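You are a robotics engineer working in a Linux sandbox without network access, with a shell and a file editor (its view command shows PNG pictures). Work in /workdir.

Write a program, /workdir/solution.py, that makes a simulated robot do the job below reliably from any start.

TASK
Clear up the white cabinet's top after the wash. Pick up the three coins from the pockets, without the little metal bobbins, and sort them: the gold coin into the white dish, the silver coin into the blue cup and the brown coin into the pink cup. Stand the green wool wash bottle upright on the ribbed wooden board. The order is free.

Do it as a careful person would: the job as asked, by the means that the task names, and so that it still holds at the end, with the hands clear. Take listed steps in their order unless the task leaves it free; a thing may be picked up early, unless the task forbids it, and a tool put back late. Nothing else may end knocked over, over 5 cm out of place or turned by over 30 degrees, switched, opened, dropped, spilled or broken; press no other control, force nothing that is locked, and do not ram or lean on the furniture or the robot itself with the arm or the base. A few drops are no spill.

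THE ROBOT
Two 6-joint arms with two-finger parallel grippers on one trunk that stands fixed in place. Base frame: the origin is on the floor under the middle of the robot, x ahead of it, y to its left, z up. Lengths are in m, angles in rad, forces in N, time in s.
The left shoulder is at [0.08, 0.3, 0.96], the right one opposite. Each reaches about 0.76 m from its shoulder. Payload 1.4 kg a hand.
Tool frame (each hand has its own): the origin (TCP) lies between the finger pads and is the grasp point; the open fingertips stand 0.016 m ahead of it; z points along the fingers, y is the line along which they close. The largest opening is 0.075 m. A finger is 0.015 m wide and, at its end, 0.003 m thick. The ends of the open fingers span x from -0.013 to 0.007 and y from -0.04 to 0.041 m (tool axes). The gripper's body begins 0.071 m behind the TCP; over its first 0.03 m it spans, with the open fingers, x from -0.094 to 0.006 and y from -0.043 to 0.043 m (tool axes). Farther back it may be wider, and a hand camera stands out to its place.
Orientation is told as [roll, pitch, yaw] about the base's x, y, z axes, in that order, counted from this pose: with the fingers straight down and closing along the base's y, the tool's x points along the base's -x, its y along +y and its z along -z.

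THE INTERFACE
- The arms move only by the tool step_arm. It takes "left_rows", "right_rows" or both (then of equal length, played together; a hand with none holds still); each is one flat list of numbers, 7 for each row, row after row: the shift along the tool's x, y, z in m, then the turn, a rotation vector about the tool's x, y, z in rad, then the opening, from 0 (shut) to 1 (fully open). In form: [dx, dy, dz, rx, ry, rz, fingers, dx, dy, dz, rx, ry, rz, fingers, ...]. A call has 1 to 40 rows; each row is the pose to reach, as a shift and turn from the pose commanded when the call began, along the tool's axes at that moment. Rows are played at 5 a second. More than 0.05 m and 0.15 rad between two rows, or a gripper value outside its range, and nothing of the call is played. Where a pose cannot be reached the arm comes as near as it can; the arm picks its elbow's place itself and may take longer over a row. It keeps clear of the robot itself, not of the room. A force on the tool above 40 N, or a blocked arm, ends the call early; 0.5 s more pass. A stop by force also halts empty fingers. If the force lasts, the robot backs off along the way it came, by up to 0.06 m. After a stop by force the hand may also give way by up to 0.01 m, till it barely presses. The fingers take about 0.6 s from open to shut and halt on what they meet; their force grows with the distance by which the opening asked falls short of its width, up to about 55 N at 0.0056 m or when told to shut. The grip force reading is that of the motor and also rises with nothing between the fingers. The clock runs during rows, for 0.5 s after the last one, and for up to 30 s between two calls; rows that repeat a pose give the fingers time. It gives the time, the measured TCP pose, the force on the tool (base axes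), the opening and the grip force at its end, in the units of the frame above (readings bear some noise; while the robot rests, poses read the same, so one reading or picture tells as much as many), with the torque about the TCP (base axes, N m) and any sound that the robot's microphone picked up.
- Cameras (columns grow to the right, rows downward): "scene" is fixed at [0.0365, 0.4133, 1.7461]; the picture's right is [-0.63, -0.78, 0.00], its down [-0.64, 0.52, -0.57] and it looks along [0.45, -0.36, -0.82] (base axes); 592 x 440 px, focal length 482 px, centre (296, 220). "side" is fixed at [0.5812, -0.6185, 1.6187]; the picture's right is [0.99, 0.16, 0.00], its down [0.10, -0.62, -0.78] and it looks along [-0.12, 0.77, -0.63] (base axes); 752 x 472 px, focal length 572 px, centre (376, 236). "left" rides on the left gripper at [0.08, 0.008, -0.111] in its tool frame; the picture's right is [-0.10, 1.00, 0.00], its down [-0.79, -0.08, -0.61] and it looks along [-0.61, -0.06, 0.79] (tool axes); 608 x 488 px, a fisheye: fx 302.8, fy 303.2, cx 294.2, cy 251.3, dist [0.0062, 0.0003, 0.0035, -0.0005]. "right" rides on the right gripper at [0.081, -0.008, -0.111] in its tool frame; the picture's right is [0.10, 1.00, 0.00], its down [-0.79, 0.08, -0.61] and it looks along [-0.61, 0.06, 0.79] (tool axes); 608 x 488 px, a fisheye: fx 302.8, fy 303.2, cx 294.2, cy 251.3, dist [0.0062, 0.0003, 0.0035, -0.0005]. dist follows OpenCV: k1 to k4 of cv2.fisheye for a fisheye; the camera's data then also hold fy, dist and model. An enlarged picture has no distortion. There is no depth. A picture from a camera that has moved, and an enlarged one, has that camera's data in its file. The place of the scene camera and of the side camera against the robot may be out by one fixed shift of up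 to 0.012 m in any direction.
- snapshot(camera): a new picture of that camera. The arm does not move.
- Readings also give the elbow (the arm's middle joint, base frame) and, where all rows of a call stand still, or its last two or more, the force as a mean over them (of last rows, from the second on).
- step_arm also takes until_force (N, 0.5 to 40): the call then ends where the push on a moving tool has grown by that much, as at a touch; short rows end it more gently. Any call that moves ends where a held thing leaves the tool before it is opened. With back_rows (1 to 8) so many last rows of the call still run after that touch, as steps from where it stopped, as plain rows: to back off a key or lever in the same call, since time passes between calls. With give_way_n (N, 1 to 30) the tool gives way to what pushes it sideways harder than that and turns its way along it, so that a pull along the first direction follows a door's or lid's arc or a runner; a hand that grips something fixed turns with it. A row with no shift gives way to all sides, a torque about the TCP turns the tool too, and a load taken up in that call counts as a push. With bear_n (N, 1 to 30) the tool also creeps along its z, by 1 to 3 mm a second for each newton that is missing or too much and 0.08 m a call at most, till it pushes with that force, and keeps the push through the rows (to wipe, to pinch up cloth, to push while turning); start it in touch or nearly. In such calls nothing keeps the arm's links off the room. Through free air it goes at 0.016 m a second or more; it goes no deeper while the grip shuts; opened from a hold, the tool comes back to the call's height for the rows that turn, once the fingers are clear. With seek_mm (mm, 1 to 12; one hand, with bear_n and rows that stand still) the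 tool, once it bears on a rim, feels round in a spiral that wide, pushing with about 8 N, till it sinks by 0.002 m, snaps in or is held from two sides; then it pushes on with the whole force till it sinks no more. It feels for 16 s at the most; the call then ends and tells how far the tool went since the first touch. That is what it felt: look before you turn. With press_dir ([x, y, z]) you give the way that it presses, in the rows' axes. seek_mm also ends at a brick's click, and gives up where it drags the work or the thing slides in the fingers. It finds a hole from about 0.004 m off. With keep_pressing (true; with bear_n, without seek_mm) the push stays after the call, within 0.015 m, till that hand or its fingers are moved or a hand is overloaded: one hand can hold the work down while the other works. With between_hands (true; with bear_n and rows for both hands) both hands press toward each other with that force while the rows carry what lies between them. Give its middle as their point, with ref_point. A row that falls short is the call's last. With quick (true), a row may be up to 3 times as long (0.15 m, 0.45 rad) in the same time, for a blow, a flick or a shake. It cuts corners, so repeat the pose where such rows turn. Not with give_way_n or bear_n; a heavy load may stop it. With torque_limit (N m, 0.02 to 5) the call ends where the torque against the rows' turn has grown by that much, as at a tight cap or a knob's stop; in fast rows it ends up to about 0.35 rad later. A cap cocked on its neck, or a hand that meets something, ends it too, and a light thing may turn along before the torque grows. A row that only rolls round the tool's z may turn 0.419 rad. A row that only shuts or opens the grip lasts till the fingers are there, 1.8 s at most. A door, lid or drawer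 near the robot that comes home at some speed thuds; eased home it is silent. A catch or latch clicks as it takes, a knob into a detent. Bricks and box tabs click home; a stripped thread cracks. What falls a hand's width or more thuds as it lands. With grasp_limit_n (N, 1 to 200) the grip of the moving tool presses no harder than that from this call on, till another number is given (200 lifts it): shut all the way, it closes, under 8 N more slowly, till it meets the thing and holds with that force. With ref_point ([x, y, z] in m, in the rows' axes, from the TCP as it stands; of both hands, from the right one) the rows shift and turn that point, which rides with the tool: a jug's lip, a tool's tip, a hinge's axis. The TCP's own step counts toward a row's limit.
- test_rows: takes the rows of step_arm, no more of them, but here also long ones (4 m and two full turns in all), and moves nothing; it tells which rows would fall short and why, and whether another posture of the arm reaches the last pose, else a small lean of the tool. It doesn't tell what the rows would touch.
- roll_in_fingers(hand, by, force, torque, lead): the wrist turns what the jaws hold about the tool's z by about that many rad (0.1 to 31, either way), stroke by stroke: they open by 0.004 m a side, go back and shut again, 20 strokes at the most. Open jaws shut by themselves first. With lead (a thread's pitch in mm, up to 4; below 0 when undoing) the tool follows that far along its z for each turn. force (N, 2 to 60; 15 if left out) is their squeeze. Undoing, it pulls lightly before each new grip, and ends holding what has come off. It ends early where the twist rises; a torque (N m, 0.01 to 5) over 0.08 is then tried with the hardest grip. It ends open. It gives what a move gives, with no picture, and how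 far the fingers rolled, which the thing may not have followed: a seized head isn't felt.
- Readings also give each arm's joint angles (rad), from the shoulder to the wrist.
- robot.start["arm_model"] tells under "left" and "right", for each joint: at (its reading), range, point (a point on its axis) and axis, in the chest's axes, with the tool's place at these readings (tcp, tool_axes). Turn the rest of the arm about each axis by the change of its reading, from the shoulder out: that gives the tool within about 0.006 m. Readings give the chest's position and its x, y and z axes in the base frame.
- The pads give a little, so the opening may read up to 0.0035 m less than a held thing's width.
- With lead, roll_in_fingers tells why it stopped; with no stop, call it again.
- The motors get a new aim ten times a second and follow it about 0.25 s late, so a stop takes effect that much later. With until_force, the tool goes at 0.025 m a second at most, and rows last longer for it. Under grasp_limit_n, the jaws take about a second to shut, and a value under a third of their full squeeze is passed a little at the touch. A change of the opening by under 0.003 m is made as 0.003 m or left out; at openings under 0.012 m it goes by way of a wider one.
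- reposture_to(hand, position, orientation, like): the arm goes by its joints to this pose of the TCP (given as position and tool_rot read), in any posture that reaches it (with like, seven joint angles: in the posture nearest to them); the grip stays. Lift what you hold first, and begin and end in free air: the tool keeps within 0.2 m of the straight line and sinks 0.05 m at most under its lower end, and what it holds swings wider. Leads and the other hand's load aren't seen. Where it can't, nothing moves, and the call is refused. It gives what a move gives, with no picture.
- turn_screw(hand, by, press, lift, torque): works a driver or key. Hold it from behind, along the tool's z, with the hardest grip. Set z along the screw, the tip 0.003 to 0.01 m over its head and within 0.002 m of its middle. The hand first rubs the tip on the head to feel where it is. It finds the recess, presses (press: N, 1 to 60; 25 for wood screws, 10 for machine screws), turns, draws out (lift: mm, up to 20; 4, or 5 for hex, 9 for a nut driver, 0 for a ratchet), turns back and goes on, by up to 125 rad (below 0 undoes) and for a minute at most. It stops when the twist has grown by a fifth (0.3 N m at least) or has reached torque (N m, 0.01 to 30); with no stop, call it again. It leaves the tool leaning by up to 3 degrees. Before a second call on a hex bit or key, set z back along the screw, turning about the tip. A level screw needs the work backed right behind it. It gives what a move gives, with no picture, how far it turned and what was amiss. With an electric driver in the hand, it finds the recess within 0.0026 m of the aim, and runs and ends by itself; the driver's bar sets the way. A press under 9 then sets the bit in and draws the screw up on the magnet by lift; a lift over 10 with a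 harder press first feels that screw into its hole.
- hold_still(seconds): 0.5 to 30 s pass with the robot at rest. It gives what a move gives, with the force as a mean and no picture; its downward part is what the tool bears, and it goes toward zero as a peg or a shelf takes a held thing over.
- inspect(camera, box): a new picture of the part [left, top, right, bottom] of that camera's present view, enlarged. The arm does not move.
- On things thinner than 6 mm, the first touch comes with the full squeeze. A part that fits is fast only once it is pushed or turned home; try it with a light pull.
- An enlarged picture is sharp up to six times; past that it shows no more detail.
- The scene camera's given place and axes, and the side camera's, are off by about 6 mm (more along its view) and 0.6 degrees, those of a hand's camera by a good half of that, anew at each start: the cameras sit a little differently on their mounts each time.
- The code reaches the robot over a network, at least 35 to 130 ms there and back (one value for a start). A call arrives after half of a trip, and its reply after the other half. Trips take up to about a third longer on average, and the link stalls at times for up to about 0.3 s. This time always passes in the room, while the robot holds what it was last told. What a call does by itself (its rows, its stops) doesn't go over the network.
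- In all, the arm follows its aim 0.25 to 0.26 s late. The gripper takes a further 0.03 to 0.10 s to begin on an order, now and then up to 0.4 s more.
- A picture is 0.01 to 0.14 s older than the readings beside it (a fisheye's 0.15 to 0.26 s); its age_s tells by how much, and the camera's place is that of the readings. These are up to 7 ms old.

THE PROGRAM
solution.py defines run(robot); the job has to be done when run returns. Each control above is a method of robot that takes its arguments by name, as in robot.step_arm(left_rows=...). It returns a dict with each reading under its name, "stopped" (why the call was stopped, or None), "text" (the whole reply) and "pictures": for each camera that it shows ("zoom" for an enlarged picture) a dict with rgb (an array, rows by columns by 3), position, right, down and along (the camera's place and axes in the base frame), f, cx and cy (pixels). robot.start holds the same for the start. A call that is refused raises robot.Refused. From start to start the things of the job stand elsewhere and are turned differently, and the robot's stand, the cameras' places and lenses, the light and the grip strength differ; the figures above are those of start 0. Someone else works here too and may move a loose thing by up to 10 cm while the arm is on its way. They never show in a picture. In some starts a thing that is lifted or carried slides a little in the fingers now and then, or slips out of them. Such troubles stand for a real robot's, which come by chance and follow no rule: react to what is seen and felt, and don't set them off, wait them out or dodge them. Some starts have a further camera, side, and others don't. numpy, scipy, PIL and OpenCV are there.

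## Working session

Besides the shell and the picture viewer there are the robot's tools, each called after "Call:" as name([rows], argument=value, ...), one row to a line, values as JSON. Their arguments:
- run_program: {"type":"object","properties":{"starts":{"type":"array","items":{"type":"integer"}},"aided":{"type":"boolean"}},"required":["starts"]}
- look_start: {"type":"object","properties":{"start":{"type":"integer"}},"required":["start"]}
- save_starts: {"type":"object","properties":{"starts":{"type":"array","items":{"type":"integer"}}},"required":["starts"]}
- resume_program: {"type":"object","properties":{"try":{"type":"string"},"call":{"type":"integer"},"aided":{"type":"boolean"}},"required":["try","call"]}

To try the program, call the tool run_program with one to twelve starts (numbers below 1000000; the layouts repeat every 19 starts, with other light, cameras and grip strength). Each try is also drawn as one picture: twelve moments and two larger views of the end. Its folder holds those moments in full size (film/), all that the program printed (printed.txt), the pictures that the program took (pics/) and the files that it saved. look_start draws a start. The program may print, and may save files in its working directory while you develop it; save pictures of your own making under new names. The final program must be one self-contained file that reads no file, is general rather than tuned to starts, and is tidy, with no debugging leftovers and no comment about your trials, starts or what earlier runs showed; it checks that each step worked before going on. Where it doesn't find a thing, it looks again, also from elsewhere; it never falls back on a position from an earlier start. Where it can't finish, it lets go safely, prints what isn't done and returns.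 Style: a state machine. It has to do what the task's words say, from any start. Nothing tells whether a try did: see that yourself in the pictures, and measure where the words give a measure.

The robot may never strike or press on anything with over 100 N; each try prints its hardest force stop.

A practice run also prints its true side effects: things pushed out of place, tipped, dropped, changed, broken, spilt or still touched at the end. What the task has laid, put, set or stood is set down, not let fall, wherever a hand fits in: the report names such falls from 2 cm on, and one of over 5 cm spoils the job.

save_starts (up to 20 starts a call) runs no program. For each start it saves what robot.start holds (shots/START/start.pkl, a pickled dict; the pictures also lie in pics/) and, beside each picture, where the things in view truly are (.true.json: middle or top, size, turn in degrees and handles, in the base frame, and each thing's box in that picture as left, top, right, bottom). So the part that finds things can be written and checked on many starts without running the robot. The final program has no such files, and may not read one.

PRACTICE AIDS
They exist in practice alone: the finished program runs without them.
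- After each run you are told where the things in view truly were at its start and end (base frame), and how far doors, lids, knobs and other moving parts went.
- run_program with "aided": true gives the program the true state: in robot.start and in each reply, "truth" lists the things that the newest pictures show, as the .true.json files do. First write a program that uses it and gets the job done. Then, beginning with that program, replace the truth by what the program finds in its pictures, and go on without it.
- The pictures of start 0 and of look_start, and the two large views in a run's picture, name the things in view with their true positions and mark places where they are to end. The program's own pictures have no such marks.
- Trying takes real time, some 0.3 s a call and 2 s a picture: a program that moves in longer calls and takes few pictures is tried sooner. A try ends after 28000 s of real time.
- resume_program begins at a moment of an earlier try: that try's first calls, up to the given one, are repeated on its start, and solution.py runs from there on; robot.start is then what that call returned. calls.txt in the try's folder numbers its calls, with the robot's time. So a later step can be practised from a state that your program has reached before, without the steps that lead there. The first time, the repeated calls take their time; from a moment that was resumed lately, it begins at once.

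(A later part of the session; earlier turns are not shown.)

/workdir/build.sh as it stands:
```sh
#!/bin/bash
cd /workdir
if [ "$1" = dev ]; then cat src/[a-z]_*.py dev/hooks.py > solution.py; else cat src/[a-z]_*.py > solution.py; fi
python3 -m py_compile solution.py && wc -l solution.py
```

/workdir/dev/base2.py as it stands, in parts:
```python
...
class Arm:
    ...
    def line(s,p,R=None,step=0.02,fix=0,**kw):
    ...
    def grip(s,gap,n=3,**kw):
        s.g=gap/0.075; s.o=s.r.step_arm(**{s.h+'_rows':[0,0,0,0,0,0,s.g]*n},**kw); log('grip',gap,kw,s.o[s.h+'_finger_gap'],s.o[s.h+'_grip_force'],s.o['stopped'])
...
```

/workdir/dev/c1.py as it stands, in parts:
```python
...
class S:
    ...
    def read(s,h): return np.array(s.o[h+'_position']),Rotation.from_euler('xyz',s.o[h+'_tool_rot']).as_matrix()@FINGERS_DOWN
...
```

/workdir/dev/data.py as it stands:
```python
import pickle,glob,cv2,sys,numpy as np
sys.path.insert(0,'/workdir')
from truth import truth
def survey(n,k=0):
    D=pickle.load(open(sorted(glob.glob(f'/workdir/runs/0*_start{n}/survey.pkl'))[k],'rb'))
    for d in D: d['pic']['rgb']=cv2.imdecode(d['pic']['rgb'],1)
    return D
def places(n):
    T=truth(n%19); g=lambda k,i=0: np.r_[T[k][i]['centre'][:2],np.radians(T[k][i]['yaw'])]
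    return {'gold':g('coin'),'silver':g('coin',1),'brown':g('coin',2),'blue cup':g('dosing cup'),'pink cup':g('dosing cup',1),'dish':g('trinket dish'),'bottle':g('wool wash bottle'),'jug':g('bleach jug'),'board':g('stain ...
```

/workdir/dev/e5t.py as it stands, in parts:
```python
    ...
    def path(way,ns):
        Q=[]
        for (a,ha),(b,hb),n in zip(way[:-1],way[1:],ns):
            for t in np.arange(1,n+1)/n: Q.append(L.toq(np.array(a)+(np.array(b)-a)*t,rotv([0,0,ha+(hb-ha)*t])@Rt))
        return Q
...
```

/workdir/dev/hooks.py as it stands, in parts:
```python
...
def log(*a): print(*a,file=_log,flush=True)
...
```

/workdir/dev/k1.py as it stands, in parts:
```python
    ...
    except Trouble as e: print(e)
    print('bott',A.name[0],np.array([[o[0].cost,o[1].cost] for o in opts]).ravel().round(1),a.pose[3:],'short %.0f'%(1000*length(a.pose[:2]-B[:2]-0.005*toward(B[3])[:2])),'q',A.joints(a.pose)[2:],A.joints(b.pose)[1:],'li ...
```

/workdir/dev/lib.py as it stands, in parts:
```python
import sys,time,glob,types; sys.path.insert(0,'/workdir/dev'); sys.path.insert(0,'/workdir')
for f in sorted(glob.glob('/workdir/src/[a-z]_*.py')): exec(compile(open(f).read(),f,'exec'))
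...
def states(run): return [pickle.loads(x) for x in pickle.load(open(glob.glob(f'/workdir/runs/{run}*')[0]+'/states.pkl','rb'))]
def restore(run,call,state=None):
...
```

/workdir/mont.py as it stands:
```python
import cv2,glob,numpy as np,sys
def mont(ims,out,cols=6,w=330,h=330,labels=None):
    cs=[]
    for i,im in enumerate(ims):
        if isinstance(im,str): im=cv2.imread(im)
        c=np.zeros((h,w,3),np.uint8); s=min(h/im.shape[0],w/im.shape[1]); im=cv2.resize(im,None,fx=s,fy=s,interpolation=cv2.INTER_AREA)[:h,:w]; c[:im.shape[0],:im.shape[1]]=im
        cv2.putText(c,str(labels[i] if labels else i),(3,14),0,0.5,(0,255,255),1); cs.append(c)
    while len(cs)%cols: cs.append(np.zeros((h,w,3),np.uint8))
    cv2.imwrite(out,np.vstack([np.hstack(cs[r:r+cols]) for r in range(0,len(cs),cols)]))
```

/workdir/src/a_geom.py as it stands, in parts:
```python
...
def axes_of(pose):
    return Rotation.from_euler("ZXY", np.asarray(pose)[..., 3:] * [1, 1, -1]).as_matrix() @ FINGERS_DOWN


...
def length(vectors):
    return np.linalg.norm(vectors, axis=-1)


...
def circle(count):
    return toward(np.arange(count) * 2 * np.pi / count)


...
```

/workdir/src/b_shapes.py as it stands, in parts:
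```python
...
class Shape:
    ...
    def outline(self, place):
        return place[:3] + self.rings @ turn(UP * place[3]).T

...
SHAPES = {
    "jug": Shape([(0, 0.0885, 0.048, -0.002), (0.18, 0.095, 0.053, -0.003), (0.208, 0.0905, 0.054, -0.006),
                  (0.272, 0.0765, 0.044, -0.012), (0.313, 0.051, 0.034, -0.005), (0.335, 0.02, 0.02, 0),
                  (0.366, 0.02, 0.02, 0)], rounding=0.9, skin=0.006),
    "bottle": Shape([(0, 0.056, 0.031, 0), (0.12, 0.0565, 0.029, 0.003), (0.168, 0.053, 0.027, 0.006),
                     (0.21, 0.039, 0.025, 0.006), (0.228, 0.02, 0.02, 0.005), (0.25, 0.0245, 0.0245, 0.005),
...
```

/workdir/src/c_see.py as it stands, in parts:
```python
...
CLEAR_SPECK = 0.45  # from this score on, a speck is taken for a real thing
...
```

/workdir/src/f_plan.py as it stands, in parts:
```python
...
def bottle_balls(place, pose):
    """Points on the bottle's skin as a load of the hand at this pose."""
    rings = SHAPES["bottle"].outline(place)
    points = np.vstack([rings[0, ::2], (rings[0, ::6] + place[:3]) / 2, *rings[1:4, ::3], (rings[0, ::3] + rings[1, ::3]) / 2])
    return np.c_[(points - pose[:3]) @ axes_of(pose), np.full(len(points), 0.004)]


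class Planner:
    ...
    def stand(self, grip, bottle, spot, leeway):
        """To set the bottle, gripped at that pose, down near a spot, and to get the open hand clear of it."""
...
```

```bash
cd /workdir && python3 - <<'EOF'
import sys; sys.path.insert(0,'dev')
from lib import *
np.set_printoptions(precision=3)
for d in sorted(glob.glob('runs/02[5-9]*')+glob.glob('runs/030*')):
    run=os.path.basename(d)
    try: S=states(run)
    except Exception as e: continue
    for a,b in zip(S,S[1:]):
        if a['state']=='carry_bottle':
            n=a['arm']; i=0 if n=='left' else 1
            r=a['arms'][i]['reply']; q=b['arms'][i]['reply']
            L=open(d+'/log.txt').read(); import re
            hop=re.findall(r'CARRY_BOTTLE call %d .*\n.*\n   (hop.*)'%a['call'],L)
            print(run,n[0],'F %.1f %.1f'%(r[n+'_grip_force'],q[n+'_grip_force']),'gap %.4f %.4f'%(r[n+'_finger_gap'],q[n+'_finger_gap']),'tilt %.2f'%a['plan'][1][5],'dt %.1f'%(q['t']-r['t']),hop,b['state'])
EOF
```

```text
025_start57 l F 54.5 54.4 gap 0.0470 0.0470 tilt 1.70 dt 31.1 ['hop 8 lift 96'] release_bottle
026_start58 l F 56.0 54.6 gap 0.0478 0.0474 tilt 1.86 dt 28.2 ['hop 8 lift 52'] release_bottle
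026_start61 l F 54.5 53.9 gap 0.0474 0.0474 tilt 1.80 dt 22.9 ['hop 6 lift 46'] release_bottle
026_start63 r F 54.5 54.3 gap 0.0474 0.0471 tilt 1.92 dt 26.2 ['hop 7 lift 50'] release_bottle
027_start59 l F 52.7 53.1 gap 0.0473 0.0473 tilt 1.65 dt 21.9 ['hop 6 lift 47'] release_bottle
027_start60 l F 54.8 42.2 gap 0.0473 0.0000 tilt 1.73 dt 11.1 ['hop 10 lift 106'] recover
027_start62 l F 49.7 48.4 gap 0.0476 0.0473 tilt 1.65 dt 26.0 ['hop 8 lift 54'] release_bottle
027_start64 l F 54.8 54.9 gap 0.0471 0.0468 tilt 1.92 dt 26.9 ['hop 8 lift 49'] release_bottle
027_start65 l F 58.1 57.5 gap 0.0472 0.0472 tilt 1.65 dt 27.7 ['hop 8 lift 47'] release_bottle
027_start66 l F 57.7 56.9 gap 0.0473 0.0473 tilt 1.88 dt 30.3 ['hop 10 lift 56'] release_bottle
027_start67 l F 50.1 49.7 gap 0.0474 0.0474 tilt 1.70 dt 24.8 ['hop 7 lift 50'] release_bottle
027_start70 l F 56.0 54.8 gap 0.0474 0.0471 tilt 1.91 dt 24.7 ['hop 6 lift 50'] release_bottle
028_start60 l F 55.5 53.7 gap 0.0473 0.0470 tilt 1.72 dt 33.3 ['hop 9 lift 112'] release_bottle
028_start68 r F 55.7 39.0 gap 0.0473 0.0000 tilt 1.65 dt 9.2 ['hop 9 lift 101'] recover
028_start68 l F 55.9 54.2 gap 0.0475 0.0475 tilt 1.68 dt 30.5 ['hop 9 lift 108'] release_bottle
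028_start69 l F 52.8 51.9 gap 0.0475 0.0473 tilt 1.65 dt 22.8 ['hop 7 lift 57'] release_bottle
028_start71 l F 52.1 51.9 gap 0.0470 0.0472 tilt 1.65 dt 22.8 ['hop 7 lift 50'] release_bottle
028_start72 l F 59.7 59.3 gap 0.0471 0.0471 tilt 1.83 dt 31.5 ['hop 10 lift 111'] release_bottle
028_start73 l F 50.1 47.1 gap 0.0478 0.0473 tilt 1.69 dt 29.9 ['hop 10 lift 106'] release_bottle
028_start74 l F 55.8 55.9 gap 0.0476 0.0476 tilt 1.65 dt 22.3 ['hop 7 lift 50'] release_bottle
028_start75 l F 59.0 58.1 gap 0.0469 0.0469 tilt 1.76 dt 27.3 ['hop 8 lift 103'] release_bottle
029_start65 l F 58.2 57.5 gap 0.0478 0.0478 tilt 1.65 dt 28.3 ['hop 8 lift 47'] release_bottle
029_start69 l F 53.1 52.8 gap 0.0478 0.0478 tilt 1.65 dt 22.8 ['hop 7 lift 50'] release_bottle
030_start60 l F 54.8 42.4 gap 0.0470 0.0000 tilt 1.72 dt 12.7 ['hop 10 lift 106'] recover
030_start65 l F 57.8 57.0 gap 0.0475 0.0474 tilt 1.65 dt 29.5 ['hop 9 lift 53'] release_bottle
030_start69 l F 53.0 52.8 gap 0.0475 0.0475 tilt 1.65 dt 22.7 ['hop 7 lift 54'] release_bottle
```

```bash
cd /workdir && cat > dev/h1.py <<'EOF'
import sys; sys.path.insert(0,'/workdir/dev')
from lib import *
np.set_printoptions(precision=3)
runs=sys.argv[1:] or ['025_start57','030_start60','028_start68','028_start72','028_start73','028_start75']
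tiles=[]
for run in runs:
    s=[s for s in states(run) if s['state']=='carry_bottle'][0]
    J=restore(run,s['call'],'carry_bottle'); arm=J.arm; P=J.planners[arm]; grip,bottle=arm.pose,J.top.places['bottle'].copy()
    plan=P.stand(grip,bottle,J.top.places['board'][:3],0.012); load=bottle_balls(bottle,grip)
    t=time.time(); H=P.hop(plan.pose,load); H=np.vstack([grip,H]); dt=time.time()-t
    im=np.full((420,600,3),255,np.uint8); px=lambda p:np.c_[(0.7-p[...,1].ravel())*550,(0.98-p[...,0].ravel())*550].astype(np.int32)
    for k,p in J.top.places.items(): cv2.polylines(im,[cv2.convexHull(px(SHAPES[k].outline(p)))],True,(0,0,0),1)
    for sc,p in J.top.specks:
        if sc>CLEAR_SPECK: cv2.circle(im,tuple(px(p)[0].tolist()),6,(0,0,0),1)
    for h in H:
        pts=h[:3]+load[:12,:3]@axes_of(h).T; z=(h[2]-grip[2])
        cv2.polylines(im,[px(pts)],True,(0,160,0) if z<0.06 else (0,0,255),1); cv2.putText(im,'%d'%(z*1000),tuple(px(h[:3])[0].tolist()),0,0.35,(200,0,0))
    cv2.line(im,(0,int((0.98-0.32)*550)),(600,int((0.98-0.32)*550)),(150,150,150))
    cv2.putText(im,f'{run} {arm.name} {len(H)} lift {1000*(H[:,2].max()-grip[2]):.0f} {dt:.1f}s',(5,15),0,0.5,(0,0,0)); tiles.append(im)
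    print(run,arm.name,len(H),'lift %.0f'%(1000*(H[:,2].max()-grip[2])),'len %.2f'%length(np.diff(H[:,:3],axis=0)).sum(),'cpu %.1f'%dt)
while len(tiles)%2: tiles.append(tiles[0]*0)
cv2.imwrite('/tmp/h1.png',np.vstack([np.hstack(tiles[i:i+2]) for i in range(0,len(tiles),2)]))
EOF
python3 dev/h1.py
```

```text
025_start57 left 9 lift 96 len 0.49 cpu 1.1
030_start60 left 11 lift 106 len 0.54 cpu 0.7
028_start68 right 10 lift 101 len 0.50 cpu 0.8
028_start72 left 11 lift 111 len 0.49 cpu 0.8
028_start73 left 11 lift 106 len 0.46 cpu 1.0
028_start75 left 9 lift 103 len 0.45 cpu 1.1
```

View /tmp/h1.png

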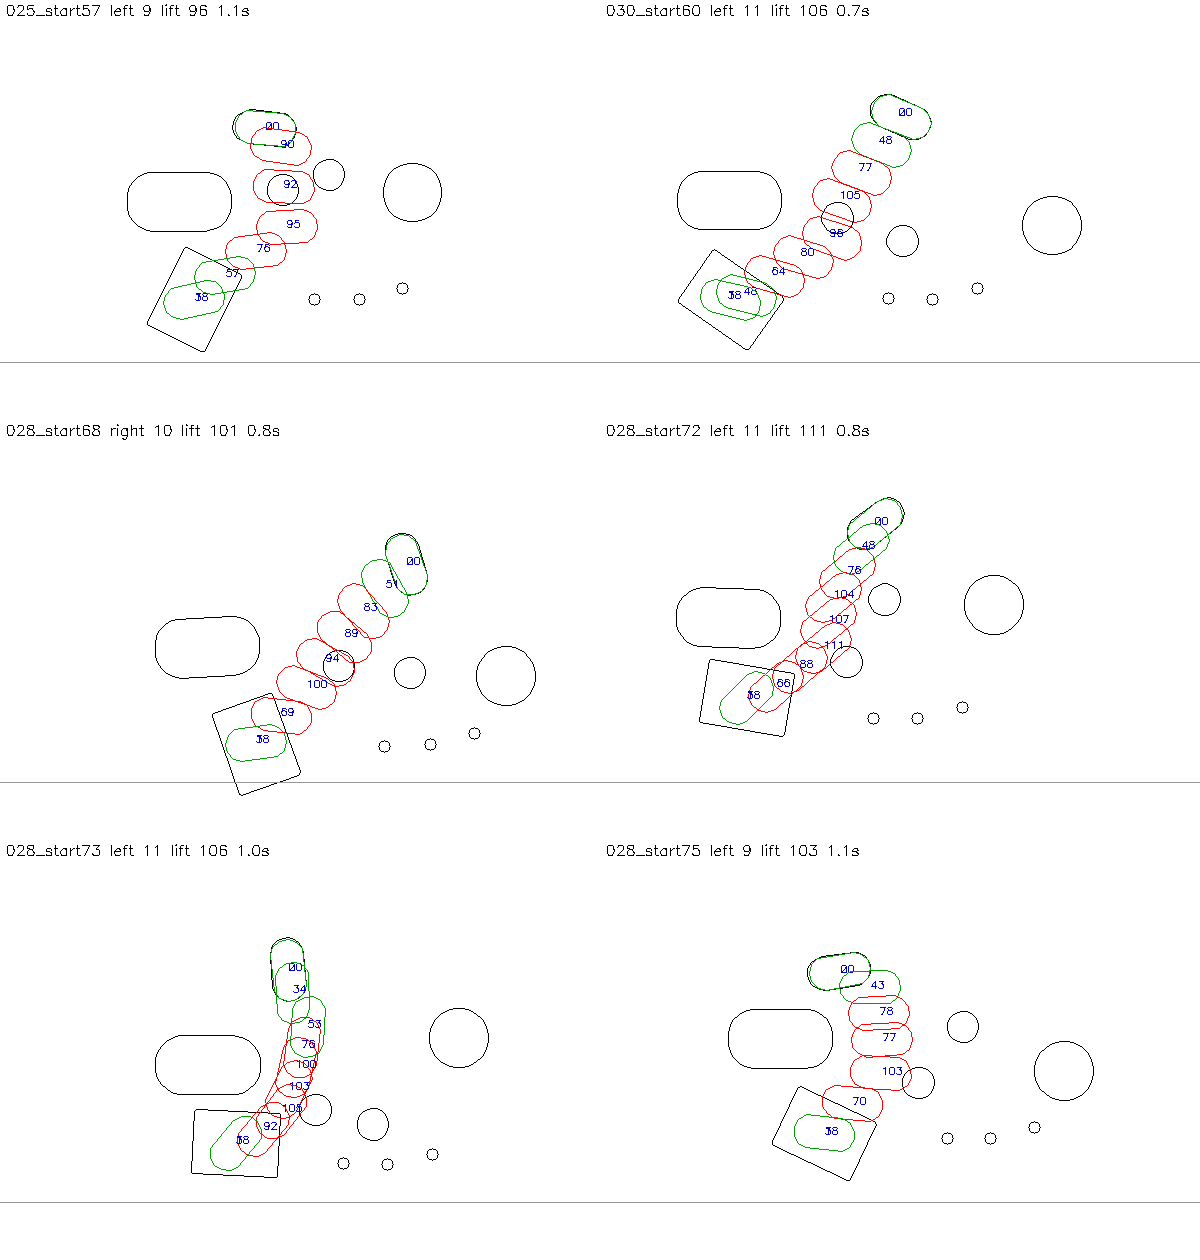

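```bash
cd /workdir && ./build.sh dev
```

```text
1479 solution.py
```

Call:
run_program(starts=[76,77,78,79,80,81,82,83,84,85,86,87], aided=true)

```text
start 76: the program ran to its end; ended at 209 s after 135 calls; force stops 0; side effects: none; picture: runs/031_start76/film.png
truly, at the start (base frame, m): coin middle [0.46, -0.035, 0.883], turned -90.0 degrees; trinket dish middle [0.633, -0.052, 0.882], turned -148.0 degrees; coin middle [0.44, 0.045, 0.883], turned -90.0 degrees; dosing cup middle [0.668, 0.099, 0.901], turned -83.0 degrees; coin middle [0.44, 0.125, 0.883], turned -90.0 degrees; dosing cup middle [0.64, 0.184, 0.901], turned -104.0 degrees; wool wash bottle middle [0.743, 0.211, 0.993], turned 85.0 degrees; stain board middle [0.44, 0.345, 0.879], turned -117.0 degrees; bobbin middle [0.44, 0.125, 0.876], turned -90.0 degrees; steel bobbin middle [0.44, 0.045, 0.876], turned -90.0 degrees; steel bobbin middle [0.46, -0.035, 0.876], turned -90.0 degrees; washer cancel button middle [0.33, 0.614, 0.75], slid to -0.0 (shut 0.0, open 0.004); bleach jug middle [0.62, 0.369, 1.053], turned -90.0 degrees; washer start button middle [0.33, 0.662, 0.75], slid to -0.0 (shut 0.0, open 0.004); butane regulator middle [0.587, 0.295, 0.609], turned to 0.0 degrees (shut 90.0, open 0.0); limescale remover bottle middle [0.448, -0.146, 0.555], turned -94.0 degrees
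truly, at the end (base frame, m): coin middle [0.635, -0.052, 0.879], turned -96.0 degrees; trinket dish middle [0.633, -0.052, 0.882], turned -148.0 degrees; coin middle [0.673, 0.098, 0.875], turned -69.0 degrees; dosing cup middle [0.668, 0.099, 0.901], turned -83.0 degrees; dosing cup middle [0.64, 0.184, 0.901], turned -104.0 degrees; wool wash bottle middle [0.427, 0.349, 1.011], turned 106.0 degrees; stain board middle [0.44, 0.345, 0.879], turned -117.0 degrees; wool wash bottle cap middle [0.425, 0.354, 1.146], turned 106.0 degrees; bobbin middle [0.44, 0.125, 0.876], turned -90.0 degrees; steel bobbin middle [0.44, 0.044, 0.876], turned -90.0 degrees; bleach jug cap middle [0.62, 0.37, 1.227], turned -90.0 degrees; steel bobbin middle [0.46, -0.035, 0.876], turned -90.0 degrees; bleach jug middle [0.62, 0.369, 1.053], turned -90.0 degrees
truly, parts that move: washer cancel button slides from 0 (shut) to 4 (open) mm: -0 at the start, -0 to -0 on the way, -0 at the end; washer start button slides from 0 (shut) to 4 (open) mm: -0 at the start, -0 to -0 on the way, -0 at the end; butane regulator turns from 90 (shut) to 0 (open) degrees: 0 at the start, 0 to 0 on the way, 0 at the end; washer wall switch turns from -7 (shut) to 7 (open) degrees: 7 at the start, 7 to 7 on the way, 7 at the end

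start 77: the program ran to its end; ended at 222 s after 136 calls; force stops 0; side effects: none; picture: runs/031_start77/film.png
truly, at the start (base frame, m): coin middle [0.46, -0.115, 0.883], turned -90.0 degrees; trinket dish middle [0.504, -0.23, 0.882], turned 19.0 degrees; coin middle [0.44, -0.035, 0.883], turned -90.0 degrees; dosing cup middle [0.512, 0.019, 0.901], turned 74.0 degrees; coin middle [0.44, 0.045, 0.883], turned -90.0 degrees; dosing cup middle [0.454, 0.103, 0.901], turned 91.0 degrees; wool wash bottle middle [0.805, 0.112, 0.993], turned -175.0 degrees; stain board middle [0.455, 0.299, 0.879], turned -173.0 degrees; steel bobbin middle [0.46, -0.115, 0.876], turned -90.0 degrees; bobbin middle [0.44, 0.045, 0.876], turned -90.0 degrees; steel bobbin middle [0.44, -0.035, 0.876], turned -90.0 degrees; washer cancel button middle [0.33, 0.614, 0.75], slid to -0.0 (shut 0.0, open 0.004); bleach jug middle [0.62, 0.369, 1.053], turned -90.0 degrees; washer start button middle [0.33, 0.662, 0.75], slid to -0.0 (shut 0.0, open 0.004); floor cleaner bottle middle [0.452, -0.053, 0.58], turned -93.0 degrees; cabinet left door middle [0.355, 0.3, 0.442], turned to 0.0 degrees (shut 0.0, open 105.0)
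truly, at the end (base frame, m): coin middle [0.499, -0.235, 0.879], turned -87.0 degrees; trinket dish middle [0.504, -0.23, 0.882], turned 19.0 degrees; coin middle [0.506, 0.017, 0.875], turned -99.0 degrees; dosing cup middle [0.512, 0.019, 0.901], turned 74.0 degrees; dosing cup middle [0.454, 0.103, 0.901], turned 91.0 degrees; wool wash bottle middle [0.454, 0.306, 1.011], turned 179.0 degrees; stain board middle [0.455, 0.299, 0.879], turned -173.0 degrees; wool wash bottle cap middle [0.449, 0.306, 1.146], turned 179.0 degrees; steel bobbin middle [0.46, -0.115, 0.876], turned -90.0 degrees; bobbin middle [0.44, 0.045, 0.876], turned -90.0 degrees; steel bobbin middle [0.44, -0.035, 0.876], turned -90.0 degrees; bleach jug cap middle [0.62, 0.37, 1.227], turned -90.0 degrees; bleach jug middle [0.62, 0.369, 1.053], turned -90.0 degrees
truly, parts that move: washer cancel button slides from 0 (shut) to 4 (open) mm: -0 at the start, -0 to -0 on the way, -0 at the end; washer start button slides from 0 (shut) to 4 (open) mm: -0 at the start, -0 to -0 on the way, -0 at the end; cabinet left door turns from 0 (shut) to 105 (open) degrees: 0 at the start, 0 to 0 on the way, 0 at the end; washer wall switch turns from -7 (shut) to 7 (open) degrees: 7 at the start, 7 to 7 on the way, 7 at the end

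start 78: the program ran to its end; ended at 197 s after 134 calls; force stops 0; side effects: none; picture: runs/031_start78/film.png
truly, at the start (base frame, m): coin middle [0.523, -0.1, 0.883], turned -90.0 degrees; trinket dish middle [0.626, -0.121, 0.882], turned -101.0 degrees; coin middle [0.503, -0.02, 0.883], turned -90.0 degrees; dosing cup middle [0.703, -0.003, 0.901], turned -22.0 degrees; coin middle [0.503, 0.06, 0.883], turned -90.0 degrees; dosing cup middle [0.603, 0.11, 0.901], turned -90.0 degrees; wool wash bottle middle [0.76, 0.239, 0.993], turned 140.0 degrees; stain board middle [0.588, 0.243, 0.879], turned -103.0 degrees; steel bobbin middle [0.523, -0.1, 0.876], turned -90.0 degrees; bobbin middle [0.503, 0.06, 0.876], turned -90.0 degrees; steel bobbin middle [0.503, -0.02, 0.876], turned -90.0 degrees; bleach jug middle [0.72, 0.469, 1.053], turned -90.0 degrees; vinegar bottle middle [0.556, 0.149, 0.575], turned -88.0 degrees; butane regulator middle [0.687, 0.395, 0.609], turned to 0.0 degrees (shut 90.0, open 0.0); washer cancel button middle [0.43, 0.714, 0.75], slid to -0.0 (shut 0.0, open 0.004); wool wash bottle cap middle [0.757, 0.242, 1.128], turned 140.0 degrees
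truly, at the end (base frame, m): coin middle [0.62, -0.116, 0.879], turned -88.0 degrees; trinket dish middle [0.626, -0.121, 0.882], turned -101.0 degrees; coin middle [0.709, 0.003, 0.875], turned -27.0 degrees; dosing cup middle [0.706, -0.002, 0.901], turned -21.0 degrees; dosing cup middle [0.603, 0.11, 0.901], turned -90.0 degrees; wool wash bottle middle [0.589, 0.234, 1.011], turned 140.0 degrees; stain board middle [0.588, 0.243, 0.879], turned -103.0 degrees; wool wash bottle cap middle [0.586, 0.237, 1.146], turned 140.0 degrees; steel bobbin middle [0.523, -0.1, 0.876], turned -90.0 degrees; bobbin middle [0.502, 0.059, 0.876], turned -90.0 degrees; steel bobbin middle [0.503, -0.02, 0.876], turned -90.0 degrees
truly, parts that move: butane regulator turns from 90 (shut) to 0 (open) degrees: 0 at the start, 0 to 0 on the way, 0 at the end; washer cancel button slides from 0 (shut) to 4 (open) mm: -0 at the start, -0 to -0 on the way, -0 at the end; washer wall switch turns from -7 (shut) to 7 (open) degrees: 7 at the start, 7 to 7 on the way, 7 at the end

start 79: the program ran to its end; ended at 216 s after 133 calls; force stops 0; side effects: none; picture: runs/031_start79/film.png
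truly, at the start (base frame, m): coin middle [0.46, 0.019, 0.883], turned -90.0 degrees; trinket dish middle [0.574, -0.118, 0.882], turned 112.0 degrees; coin middle [0.44, 0.099, 0.883], turned -90.0 degrees; dosing cup middle [0.544, 0.154, 0.901], turned -114.0 degrees; coin middle [0.44, 0.179, 0.883], turned -90.0 degrees; dosing cup middle [0.587, 0.273, 0.901], turned -57.0 degrees; wool wash bottle middle [0.771, 0.161, 0.993], turned -111.0 degrees; stain board middle [0.436, 0.467, 0.879], turned -35.0 degrees; bobbin middle [0.44, 0.179, 0.876], turned -90.0 degrees; steel bobbin middle [0.44, 0.099, 0.876], turned -90.0 degrees; steel bobbin middle [0.46, 0.019, 0.876], turned -90.0 degrees; bleach jug middle [0.62, 0.469, 1.053], turned -90.0 degrees; butane regulator middle [0.587, 0.395, 0.609], turned to 0.0 degrees (shut 90.0, open 0.0); vinegar bottle middle [0.541, 0.149, 0.575], turned -88.0 degrees; washer cancel button middle [0.33, 0.714, 0.75], slid to -0.0 (shut 0.0, open 0.004)
truly, at the end (base frame, m): coin middle [0.567, -0.121, 0.879], turned -71.0 degrees; trinket dish middle [0.574, -0.118, 0.882], turned 112.0 degrees; coin middle [0.545, 0.155, 0.875], turned -107.0 degrees; dosing cup middle [0.544, 0.154, 0.901], turned -114.0 degrees; dosing cup middle [0.587, 0.273, 0.901], turned -57.0 degrees; wool wash bottle middle [0.439, 0.472, 1.011], turned -103.0 degrees; stain board middle [0.436, 0.467, 0.879], turned -35.0 degrees; wool wash bottle cap middle [0.438, 0.468, 1.146], turned -103.0 degrees; bobbin middle [0.44, 0.179, 0.876], turned -90.0 degrees; steel bobbin middle [0.44, 0.099, 0.876], turned -90.0 degrees; steel bobbin middle [0.46, 0.019, 0.876], turned -90.0 degrees; bleach jug cap middle [0.62, 0.47, 1.227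], turned -90.0 degrees; bleach jug middle [0.62, 0.469, 1.053], turned -90.0 degrees
truly, parts that move: butane regulator turns from 90 (shut) to 0 (open) degrees: 0 at the start, 0 to 0 on the way, 0 at the end; washer cancel button slides from 0 (shut) to 4 (open) mm: -0 at the start, -0 to -0 on the way, -0 at the end; washer wall switch turns from -7 (shut) to 7 (open) degrees: 7 at the start, 7 to 7 on the way, 7 at the end

start 80: the program ran to its end; ended at 218 s after 135 calls; force stops 0; side effects: none; picture: runs/031_start80/film.png
truly, at the start (base frame, m): coin middle [0.581, -0.15, 0.883], turned -90.0 degrees; trinket dish middle [0.749, -0.179, 0.882], turned 151.0 degrees; coin middle [0.561, -0.07, 0.883], turned -90.0 degrees; dosing cup middle [0.727, -0.037, 0.901], turned -60.0 degrees; coin middle [0.561, 0.01, 0.883], turned -90.0 degrees; dosing cup middle [0.702, 0.056, 0.901], turned 18.0 degrees; wool wash bottle middle [0.796, 0.196, 0.993], turned 167.0 degrees; stain board middle [0.584, 0.203, 0.879], turned -118.0 degrees; steel bobbin middle [0.581, -0.15, 0.876], turned -90.0 degrees; steel bobbin middle [0.561, -0.07, 0.876], turned -90.0 degrees; bleach jug middle [0.62, 0.419, 1.053], turned -90.0 degrees; bobbin middle [0.561, 0.01, 0.876], turned -90.0 degrees; washer cancel button middle [0.33, 0.664, 0.75], slid to -0.0 (shut 0.0, open 0.004); butane regulator middle [0.587, 0.345, 0.609], turned to 0.0 degrees (shut 90.0, open 0.0); vinegar bottle middle [0.456, 0.099, 0.575], turned -88.0 degrees; washer start button middle [0.33, 0.712, 0.75], slid to -0.0 (shut 0.0, open 0.004)
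truly, at the end (base frame, m): coin middle [0.751, -0.164, 0.879], turned -147.0 degrees; trinket dish middle [0.749, -0.179, 0.882], turned 151.0 degrees; coin middle [0.724, -0.047, 0.875], turned 56.0 degrees; dosing cup middle [0.725, -0.045, 0.901], turned -64.0 degrees; dosing cup middle [0.702, 0.056, 0.901], turned 18.0 degrees; wool wash bottle middle [0.578, 0.201, 1.011], turned 167.0 degrees; stain board middle [0.584, 0.203, 0.879], turned -118.0 degrees; wool wash bottle cap middle [0.573, 0.202, 1.146], turned 167.0 degrees; bleach jug cap middle [0.62, 0.42, 1.227], turned -90.0 degrees; bleach jug middle [0.62, 0.419, 1.053], turned -90.0 degrees; steel bobbin middle [0.581, -0.15, 0.876], turned -90.0 degrees; steel bobbin middle [0.561, -0.071, 0.876], turned -88.0 degrees
truly, parts that move: washer cancel button slides from 0 (shut) to 4 (open) mm: -0 at the start, -0 to -0 on the way, -0 at the end; butane regulator turns from 90 (shut) to 0 (open) degrees: 0 at the start, 0 to 0 on the way, 0 at the end; washer start button slides from 0 (shut) to 4 (open) mm: -0 at the start, -0 to -0 on the way, -0 at the end; hot tap turns from 0 (shut) to 120 (open) degrees: 0 at the start, 0 to 0 on the way, 0 at the end; washer wall switch turns from -7 (shut) to 7 (open) degrees: 7 at the start, 7 to 7 on the way, 7 at the end

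start 81: the program ran to its end; ended at 201 s after 134 calls; force stops 0; side effects: none; picture: runs/031_start81/film.png
truly, at the start (base frame, m): coin middle [0.51, -0.049, 0.883], turned -90.0 degrees; trinket dish middle [0.635, -0.124, 0.882], turned -86.0 degrees; coin middle [0.49, 0.031, 0.883], turned -90.0 degrees; dosing cup middle [0.722, 0.049, 0.901], turned -163.0 degrees; coin middle [0.49, 0.111, 0.883], turned -90.0 degrees; dosing cup middle [0.585, 0.076, 0.901], turned -127.0 degrees; wool wash bottle middle [0.741, 0.185, 0.993], turned 116.0 degrees; stain board middle [0.53, 0.402, 0.879], turned -179.0 degrees; bobbin middle [0.49, 0.111, 0.876], turned -90.0 degrees; steel bobbin middle [0.51, -0.049, 0.876], turned -90.0 degrees; steel bobbin middle [0.49, 0.031, 0.876], turned -90.0 degrees; bleach jug middle [0.67, 0.419, 1.053], turned -90.0 degrees; washer cancel button middle [0.38, 0.664, 0.75], slid to -0.0 (shut 0.0, open 0.004); vinegar bottle middle [0.506, 0.099, 0.575], turned -88.0 degrees; wool wash bottle cap middle [0.739, 0.19, 1.128], turned 116.0 degrees; vinegar bottle middle [0.591, 0.099, 0.575], turned -88.0 degrees
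truly, at the end (base frame, m): coin middle [0.632, -0.122, 0.879], turned -90.0 degrees; trinket dish middle [0.635, -0.124, 0.882], turned -86.0 degrees; coin middle [0.724, 0.06, 0.875], turned 139.0 degrees; dosing cup middle [0.722, 0.053, 0.901], turned -161.0 degrees; dosing cup middle [0.585, 0.076, 0.901], turned -127.0 degrees; wool wash bottle middle [0.539, 0.399, 1.011], turned 119.0 degrees; stain board middle [0.53, 0.402, 0.879], turned -179.0 degrees; wool wash bottle cap middle [0.536, 0.403, 1.146], turned 119.0 degrees; bobbin middle [0.49, 0.111, 0.876], turned -90.0 degrees; steel bobbin middle [0.49, 0.031, 0.876], turned -90.0 degrees; steel bobbin middle [0.51, -0.049, 0.876], turned -90.0 degrees
truly, parts that move: washer cancel button slides from 0 (shut) to 4 (open) mm: -0 at the start, -0 to -0 on the way, -0 at the end; washer wall switch turns from -7 (shut) to 7 (open) degrees: 7 at the start, 7 to 7 on the way, 7 at the end

start 82: the program ran to its end; ended at 261 s after 159 calls; force stops 0; side effects: none; picture: runs/031_start82/film.png
truly, at the start (base frame, m): coin middle [0.536, -0.25, 0.883], turned -90.0 degrees; trinket dish middle [0.64, -0.297, 0.882], turned -78.0 degrees; coin middle [0.516, -0.17, 0.883], turned -90.0 degrees; dosing cup middle [0.587, -0.046, 0.901], turned 118.0 degrees; coin middle [0.516, -0.09, 0.883], turned -90.0 degrees; dosing cup middle [0.479, 0.001, 0.901], turned -115.0 degrees; wool wash bottle middle [0.818, -0.157, 0.993], turned 43.0 degrees; stain board middle [0.662, 0.092, 0.879], turned 100.0 degrees; steel bobbin middle [0.516, -0.17, 0.876], turned -90.0 degrees; steel bobbin middle [0.536, -0.25, 0.876], turned -90.0 degrees; bobbin middle [0.516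, -0.09, 0.876], turned -90.0 degrees; bleach jug middle [0.57, 0.319, 1.053], turned -90.0 degrees; washer cancel button middle [0.28, 0.564, 0.75], slid to -0.0 (shut 0.0, open 0.004); limescale remover bottle middle [0.398, -0.196, 0.555], turned -94.0 degrees; floor cleaner bottle middle [0.402, -0.103, 0.58], turned -93.0 degrees; washer start button middle [0.28, 0.611, 0.75], slid to -0.0 (shut 0.0, open 0.004)
truly, at the end (base frame, m): coin middle [0.639, -0.299, 0.879], turned -65.0 degrees; trinket dish middle [0.64, -0.297, 0.882], turned -79.0 degrees; coin middle [0.581, -0.044, 0.875], turned -83.0 degrees; dosing cup middle [0.587, -0.046, 0.901], turned 118.0 degrees; dosing cup middle [0.479, 0.001, 0.901], turned -115.0 degrees; wool wash bottle middle [0.664, 0.091, 1.011], turned 60.0 degrees; stain board middle [0.662, 0.092, 0.879], turned 100.0 degrees; bleach jug cap middle [0.57, 0.32, 1.227], turned -90.0 degrees; bleach jug middle [0.57, 0.319, 1.053], turned -90.0 degrees; steel bobbin middle [0.516, -0.17, 0.876], turned -90.0 degrees; steel bobbin middle [0.536, -0.25, 0.876], turned -90.0 degrees; bobbin middle [0.515, -0.089, 0.876], turned -92.0 degrees; wool wash bottle cap middle [0.666, 0.095, 1.146], turned 60.0 degrees
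truly, parts that move: washer cancel button slides from 0 (shut) to 4 (open) mm: -0 at the start, -0 to -0 on the way, -0 at the end; washer start button slides from 0 (shut) to 4 (open) mm: -0 at the start, -0 to -0 on the way, -0 at the end; hot tap turns from 0 (shut) to 120 (open) degrees: 0 at the start, 0 to 0 on the way, 0 at the end; washer wall switch turns from -7 (shut) to 7 (open) degrees: 7 at the start, 7 to 7 on the way, 7 at the end; gas cock turns from 90 (shut) to 0 (open) degrees: -0 at the start, -0 to -0 on the way, -0 at the end

start 83: the program ran to its end; ended at 208 s after 134 calls; force stops 0; side effects: none; picture: runs/031_start83/film.png
truly, at the start (base frame, m): coin middle [0.46, -0.166, 0.883], turned -90.0 degrees; trinket dish middle [0.616, -0.253, 0.882], turned -7.0 degrees; coin middle [0.44, -0.086, 0.883], turned -90.0 degrees; dosing cup middle [0.595, -0.099, 0.901], turned 173.0 degrees; coin middle [0.44, -0.006, 0.883], turned -90.0 degrees; dosing cup middle [0.51, 0.031, 0.901], turned 175.0 degrees; wool wash bottle middle [0.77, 0.004, 0.993], turned -72.0 degrees; stain board middle [0.441, 0.183, 0.879], turned 112.0 degrees; steel bobbin middle [0.46, -0.166, 0.876], turned -90.0 degrees; steel bobbin middle [0.44, -0.086, 0.876], turned -90.0 degrees; bobbin middle [0.44, -0.006, 0.876], turned -90.0 degrees; washer cancel button middle [0.33, 0.614, 0.75], slid to -0.0 (shut 0.0, open 0.004); bleach jug middle [0.62, 0.369, 1.053], turned -90.0 degrees; washer start button middle [0.33, 0.662, 0.75], slid to -0.0 (shut 0.0, open 0.004); butane regulator middle [0.587, 0.295, 0.609], turned to 0.0 degrees (shut 90.0, open 0.0); limescale remover bottle middle [0.533, -0.147, 0.555], turned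 -91.0 degrees
truly, at the end (base frame, m): coin middle [0.614, -0.254, 0.879], turned -122.0 degrees; trinket dish middle [0.616, -0.253, 0.882], turned -7.0 degrees; coin middle [0.596, -0.102, 0.875], turned -89.0 degrees; dosing cup middle [0.595, -0.099, 0.901], turned 173.0 degrees; dosing cup middle [0.51, 0.03, 0.901], turned 175.0 degrees; wool wash bottle middle [0.441, 0.183, 1.011], turned -56.0 degrees; stain board middle [0.441, 0.183, 0.879], turned 112.0 degrees; wool wash bottle cap middle [0.443, 0.18, 1.146], turned -56.0 degrees; steel bobbin middle [0.46, -0.166, 0.876], turned -90.0 degrees; steel bobbin middle [0.438, -0.083, 0.876], turned -90.0 degrees; bobbin middle [0.44, -0.006, 0.876], turned -90.0 degrees; bleach jug cap middle [0.62, 0.37, 1.227], turned -90.0 degrees; bleach jug middle [0.62, 0.369, 1.053], turned -90.0 degrees
truly, parts that move: washer cancel button slides from 0 (shut) to 4 (open) mm: -0 at the start, -0 to -0 on the way, -0 at the end; washer start button slides from 0 (shut) to 4 (open) mm: -0 at the start, -0 to -0 on the way, -0 at the end; butane regulator turns from 90 (shut) to 0 (open) degrees: 0 at the start, 0 to 0 on the way, 0 at the end; hot tap turns from 0 (shut) to 120 (open) degrees: 0 at the start, 0 to 0 on the way, 0 at the end; washer wall switch turns from -7 (shut) to 7 (open) degrees: 7 at the start, 7 to 7 on the way, 7 at the end

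start 84: the program ran to its end; ended at 206 s after 133 calls; force stops 0; side effects: none; picture: runs/031_start84/film.png
truly, at the start (base frame, m): coin middle [0.46, -0.079, 0.883], turned -90.0 degrees; trinket dish middle [0.65, -0.216, 0.882], turned -21.0 degrees; coin middle [0.44, 0.001, 0.883], turned -90.0 degrees; dosing cup middle [0.604, -0.045, 0.901], turned -56.0 degrees; coin middle [0.44, 0.081, 0.883], turned -90.0 degrees; dosing cup middle [0.602, 0.207, 0.901], turned 129.0 degrees; wool wash bottle middle [0.716, 0.106, 0.993], turned -115.0 degrees; stain board middle [0.437, 0.289, 0.879], turned -5.0 degrees; bobbin middle [0.44, 0.081, 0.876], turned -90.0 degrees; steel bobbin middle [0.46, -0.079, 0.876], turned -90.0 degrees; steel bobbin middle [0.44, 0.001, 0.876], turned -90.0 degrees; washer cancel button middle [0.33, 0.614, 0.75], slid to -0.0 (shut 0.0, open 0.004); bleach jug middle [0.62, 0.369, 1.053], turned -90.0 degrees; washer start button middle [0.33, 0.662, 0.75], slid to -0.0 (shut 0.0, open 0.004); butane regulator middle [0.587, 0.295, 0.609], turned to 0.0 degrees (shut 90.0, open 0.0); floor cleaner bottle middle [0.452, -0.053, 0.58], turned -93.0 degrees
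truly, at the end (base frame, m): coin middle [0.65, -0.214, 0.879], turned -119.0 degrees; trinket dish middle [0.65, -0.216, 0.882], turned -21.0 degrees; coin middle [0.603, -0.043, 0.875], turned -107.0 degrees; dosing cup middle [0.604, -0.045, 0.901], turned -56.0 degrees; dosing cup middle [0.602, 0.207, 0.901], turned 129.0 degrees; wool wash bottle middle [0.447, 0.296, 1.011], turned -135.0 degrees; stain board middle [0.437, 0.289, 0.879], turned -5.0 degrees; wool wash bottle cap middle [0.444, 0.293, 1.146], turned -135.0 degrees; bobbin middle [0.44, 0.082, 0.876], turned -91.0 degrees; steel bobbin middle [0.46, -0.079, 0.876], turned -90.0 degrees; bleach jug cap middle [0.62, 0.37, 1.227], turned -90.0 degrees; steel bobbin middle [0.439, 0.002, 0.876], turned -90.0 degrees; bleach jug middle [0.62, 0.369, 1.053], turned -90.0 degrees
truly, parts that move: washer cancel button slides from 0 (shut) to 4 (open) mm: -0 at the start, -0 to -0 on the way, -0 at the end; washer start button slides from 0 (shut) to 4 (open) mm: -0 at the start, -0 to -0 on the way, -0 at the end; butane regulator turns from 90 (shut) to 0 (open) degrees: 0 at the start, 0 to 0 on the way, 0 at the end; hot tap turns from 0 (shut) to 120 (open) degrees: 0 at the start, 0 to 0 on the way, 0 at the end; washer wall switch turns from -7 (shut) to 7 (open) degrees: 7 at the start, 7 to 7 on the way, 7 at the end

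start 85: the program ran to its end; ended at 205 s after 134 calls; force stops 0; side effects: none; picture: runs/031_start85/film.png
truly, at the start (base frame, m): coin middle [0.515, -0.15, 0.883], turned -90.0 degrees; trinket dish middle [0.679, -0.177, 0.882], turned 85.0 degrees; coin middle [0.495, -0.07, 0.883], turned -90.0 degrees; dosing cup middle [0.585, -0.04, 0.901], turned 69.0 degrees; coin middle [0.495, 0.01, 0.883], turned -90.0 degrees; dosing cup middle [0.646, 0.146, 0.901], turned -33.0 degrees; wool wash bottle middle [0.797, 0.167, 0.993], turned 122.0 degrees; stain board middle [0.411, 0.169, 0.879], turned 32.0 degrees; steel bobbin middle [0.515, -0.15, 0.876], turned -90.0 degrees; steel bobbin middle [0.495, -0.07, 0.876], turned -90.0 degrees; bleach jug middle [0.57, 0.419, 1.053], turned -90.0 degrees; bobbin middle [0.495, 0.01, 0.876], turned -90.0 degrees; washer cancel button middle [0.28, 0.664, 0.75], slid to -0.0 (shut 0.0, open 0.004); vinegar bottle middle [0.406, 0.099, 0.575], turned -88.0 degrees; limescale remover bottle middle [0.398, -0.096, 0.555], turned -94.0 degrees; washer start button middle [0.28, 0.712, 0.75], slid to -0.0 (shut 0.0, open 0.004)
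truly, at the end (base frame, m): coin middle [0.674, -0.176, 0.879], turned -87.0 degrees; trinket dish middle [0.679, -0.177, 0.882], turned 85.0 degrees; coin middle [0.583, -0.041, 0.875], turned -101.0 degrees; dosing cup middle [0.585, -0.04, 0.901], turned 69.0 degrees; coin middle [0.655, 0.142, 0.875], turned 3.0 degrees; dosing cup middle [0.647, 0.147, 0.901], turned -33.0 degrees; wool wash bottle middle [0.414, 0.17, 1.011], turned 134.0 degrees; stain board middle [0.411, 0.169, 0.879], turned 32.0 degrees; wool wash bottle cap middle [0.411, 0.173, 1.146], turned 134.0 degrees; bleach jug cap middle [0.57, 0.42, 1.227], turned -90.0 degrees; bleach jug middle [0.57, 0.419, 1.053], turned -90.0 degrees; steel bobbin middle [0.515, -0.149, 0.876], turned -90.0 degrees; steel bobbin middle [0.495, -0.07, 0.876], turned -90.0 degrees; bobbin middle [0.495, 0.01, 0.876], turned -90.0 degrees
truly, parts that move: washer cancel button slides from 0 (shut) to 4 (open) mm: -0 at the start, -0 to -0 on the way, -0 at the end; washer start button slides from 0 (shut) to 4 (open) mm: -0 at the start, -0 to -0 on the way, -0 at the end; washer wall switch turns from -7 (shut) to 7 (open) degrees: 7 at the start, 7 to 7 on the way, 7 at the end; hot tap turns from 0 (shut) to 120 (open) degrees: 0 at the start, 0 to 0 on the way, 0 at the end

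start 86: the program ran to its end; ended at 279 s after 181 calls; force stops 0; side effects: none; picture: runs/031_start86/film.png
truly, at the start (base frame, m): coin middle [0.561, -0.15, 0.883], turned -90.0 degrees; trinket dish middle [0.776, -0.088, 0.882], turned 117.0 degrees; coin middle [0.541, -0.07, 0.883], turned -90.0 degrees; dosing cup middle [0.618, -0.042, 0.901], turned 9.0 degrees; coin middle [0.541, 0.01, 0.883], turned -90.0 degrees; dosing cup middle [0.641, 0.06, 0.901], turned -90.0 degrees; wool wash bottle middle [0.762, 0.178, 0.993], turned 6.0 degrees; stain board middle [0.481, 0.154, 0.879], turned 35.0 degrees; steel bobbin middle [0.561, -0.15, 0.876], turned -90.0 degrees; steel bobbin middle [0.541, -0.07, 0.876], turned -90.0 degrees; bobbin middle [0.541, 0.01, 0.876], turned -90.0 degrees; bleach jug middle [0.57, 0.419, 1.053], turned -90.0 degrees; vinegar bottle middle [0.406, 0.099, 0.575], turned -88.0 degrees; vinegar bottle middle [0.491, 0.099, 0.575], turned -88.0 degrees; floor cleaner bottle middle [0.402, -0.003, 0.58], turned -93.0 degrees; washer cancel button middle [0.28, 0.664, 0.75], slid to -0.0 (shut 0.0, open 0.004)
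truly, at the end (base frame, m): coin middle [0.789, -0.073, 0.879], turned -50.0 degrees; trinket dish middle [0.776, -0.088, 0.882], turned 117.0 degrees; coin middle [0.622, -0.041, 0.875], turned -58.0 degrees; dosing cup middle [0.618, -0.042, 0.901], turned 9.0 degrees; dosing cup middle [0.641, 0.06, 0.901], turned -90.0 degrees; wool wash bottle middle [0.483, 0.155, 1.011], turned 26.0 degrees; stain board middle [0.481, 0.154, 0.879], turned 34.0 degrees; wool wash bottle cap middle [0.487, 0.157, 1.146], turned 26.0 degrees; bleach jug cap middle [0.57, 0.42, 1.227], turned -90.0 degrees; bleach jug middle [0.57, 0.419, 1.053], turned -90.0 degrees; steel bobbin middle [0.561, -0.15, 0.876], turned -90.0 degrees; steel bobbin middle [0.541, -0.069, 0.876], turned -89.0 degrees; bobbin middle [0.54, 0.008, 0.876], turned -90.0 degrees
truly, parts that move: washer cancel button slides from 0 (shut) to 4 (open) mm: -0 at the start, -0 to -0 on the way, -0 at the end; washer wall switch turns from -7 (shut) to 7 (open) degrees: 7 at the start, 7 to 7 on the way, 7 at the end; hot tap turns from 0 (shut) to 120 (open) degrees: 0 at the start, 0 to 0 on the way, 0 at the end
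CARRY_BOTTLE: the left arm stopped: stopped in row 6 (left hand): the held thing left the tool; the commanded pose is now the measured one
CARRY_BOTTLE: the left arm stopped: stopped in row 7 (left hand): the held thing left the tool; the commanded pose is now the measured one

start 87: the program ran to its end; ended at 217 s after 135 calls; force stops 0; side effects: none; picture: runs/031_start87/film.png
truly, at the start (base frame, m): coin middle [0.41, -0.165, 0.883], turned -90.0 degrees; trinket dish middle [0.513, -0.219, 0.882], turned 5.0 degrees; coin middle [0.39, -0.085, 0.883], turned -90.0 degrees; dosing cup middle [0.521, -0.047, 0.901], turned 68.0 degrees; coin middle [0.39, -0.005, 0.883], turned -90.0 degrees; dosing cup middle [0.534, 0.083, 0.901], turned -104.0 degrees; wool wash bottle middle [0.712, -0.036, 0.993], turned 16.0 degrees; stain board middle [0.391, 0.233, 0.879], turned -71.0 degrees; steel bobbin middle [0.41, -0.165, 0.876], turned -90.0 degrees; steel bobbin middle [0.39, -0.085, 0.876], turned -90.0 degrees; washer cancel button middle [0.28, 0.564, 0.75], slid to -0.0 (shut 0.0, open 0.004); bobbin middle [0.39, -0.005, 0.876], turned -90.0 degrees; washer start button middle [0.28, 0.611, 0.75], slid to -0.0 (shut 0.0, open 0.004); bleach jug middle [0.57, 0.319, 1.053], turned -90.0 degrees; washer programme dial middle [0.273, 0.712, 0.765], turned to 0.0 degrees (shut 0.0, open 300.0); floor cleaner bottle middle [0.402, -0.103, 0.58], turned -93.0 degrees
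truly, at the end (base frame, m): coin middle [0.512, -0.216, 0.879], turned -114.0 degrees; trinket dish middle [0.513, -0.219, 0.882], turned 5.0 degrees; coin middle [0.52, -0.051, 0.875], turned -80.0 degrees; dosing cup middle [0.521, -0.047, 0.901], turned 68.0 degrees; coin middle [0.527, 0.086, 0.875], turned -154.0 degrees; dosing cup middle [0.534, 0.083, 0.901], turned -104.0 degrees; wool wash bottle middle [0.395, 0.238, 1.011], turned 88.0 degrees; stain board middle [0.391, 0.233, 0.879], turned -71.0 degrees; wool wash bottle cap middle [0.395, 0.243, 1.146], turned 88.0 degrees; steel bobbin middle [0.41, -0.165, 0.876], turned -90.0 degrees; bleach jug cap middle [0.57, 0.32, 1.227], turned -90.0 degrees; steel bobbin middle [0.39, -0.085, 0.876], turned -90.0 degrees; bleach jug middle [0.57, 0.319, 1.053], turned -90.0 degrees; bobbin middle [0.39, -0.005, 0.876], turned -90.0 degrees
truly, parts that move: washer cancel button slides from 0 (shut) to 4 (open) mm: -0 at the start, -0 to -0 on the way, -0 at the end; washer start button slides from 0 (shut) to 4 (open) mm: -0 at the start, -0 to -0 on the way, -0 at the end; washer programme dial turns from 0 (shut) to 300 (open) degrees: 0 at the start, 0 to 0 on the way, 0 at the end; washer wall switch turns from -7 (shut) to 7 (open) degrees: 7 at the start, 7 to 7 on the way, 7 at the end
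```

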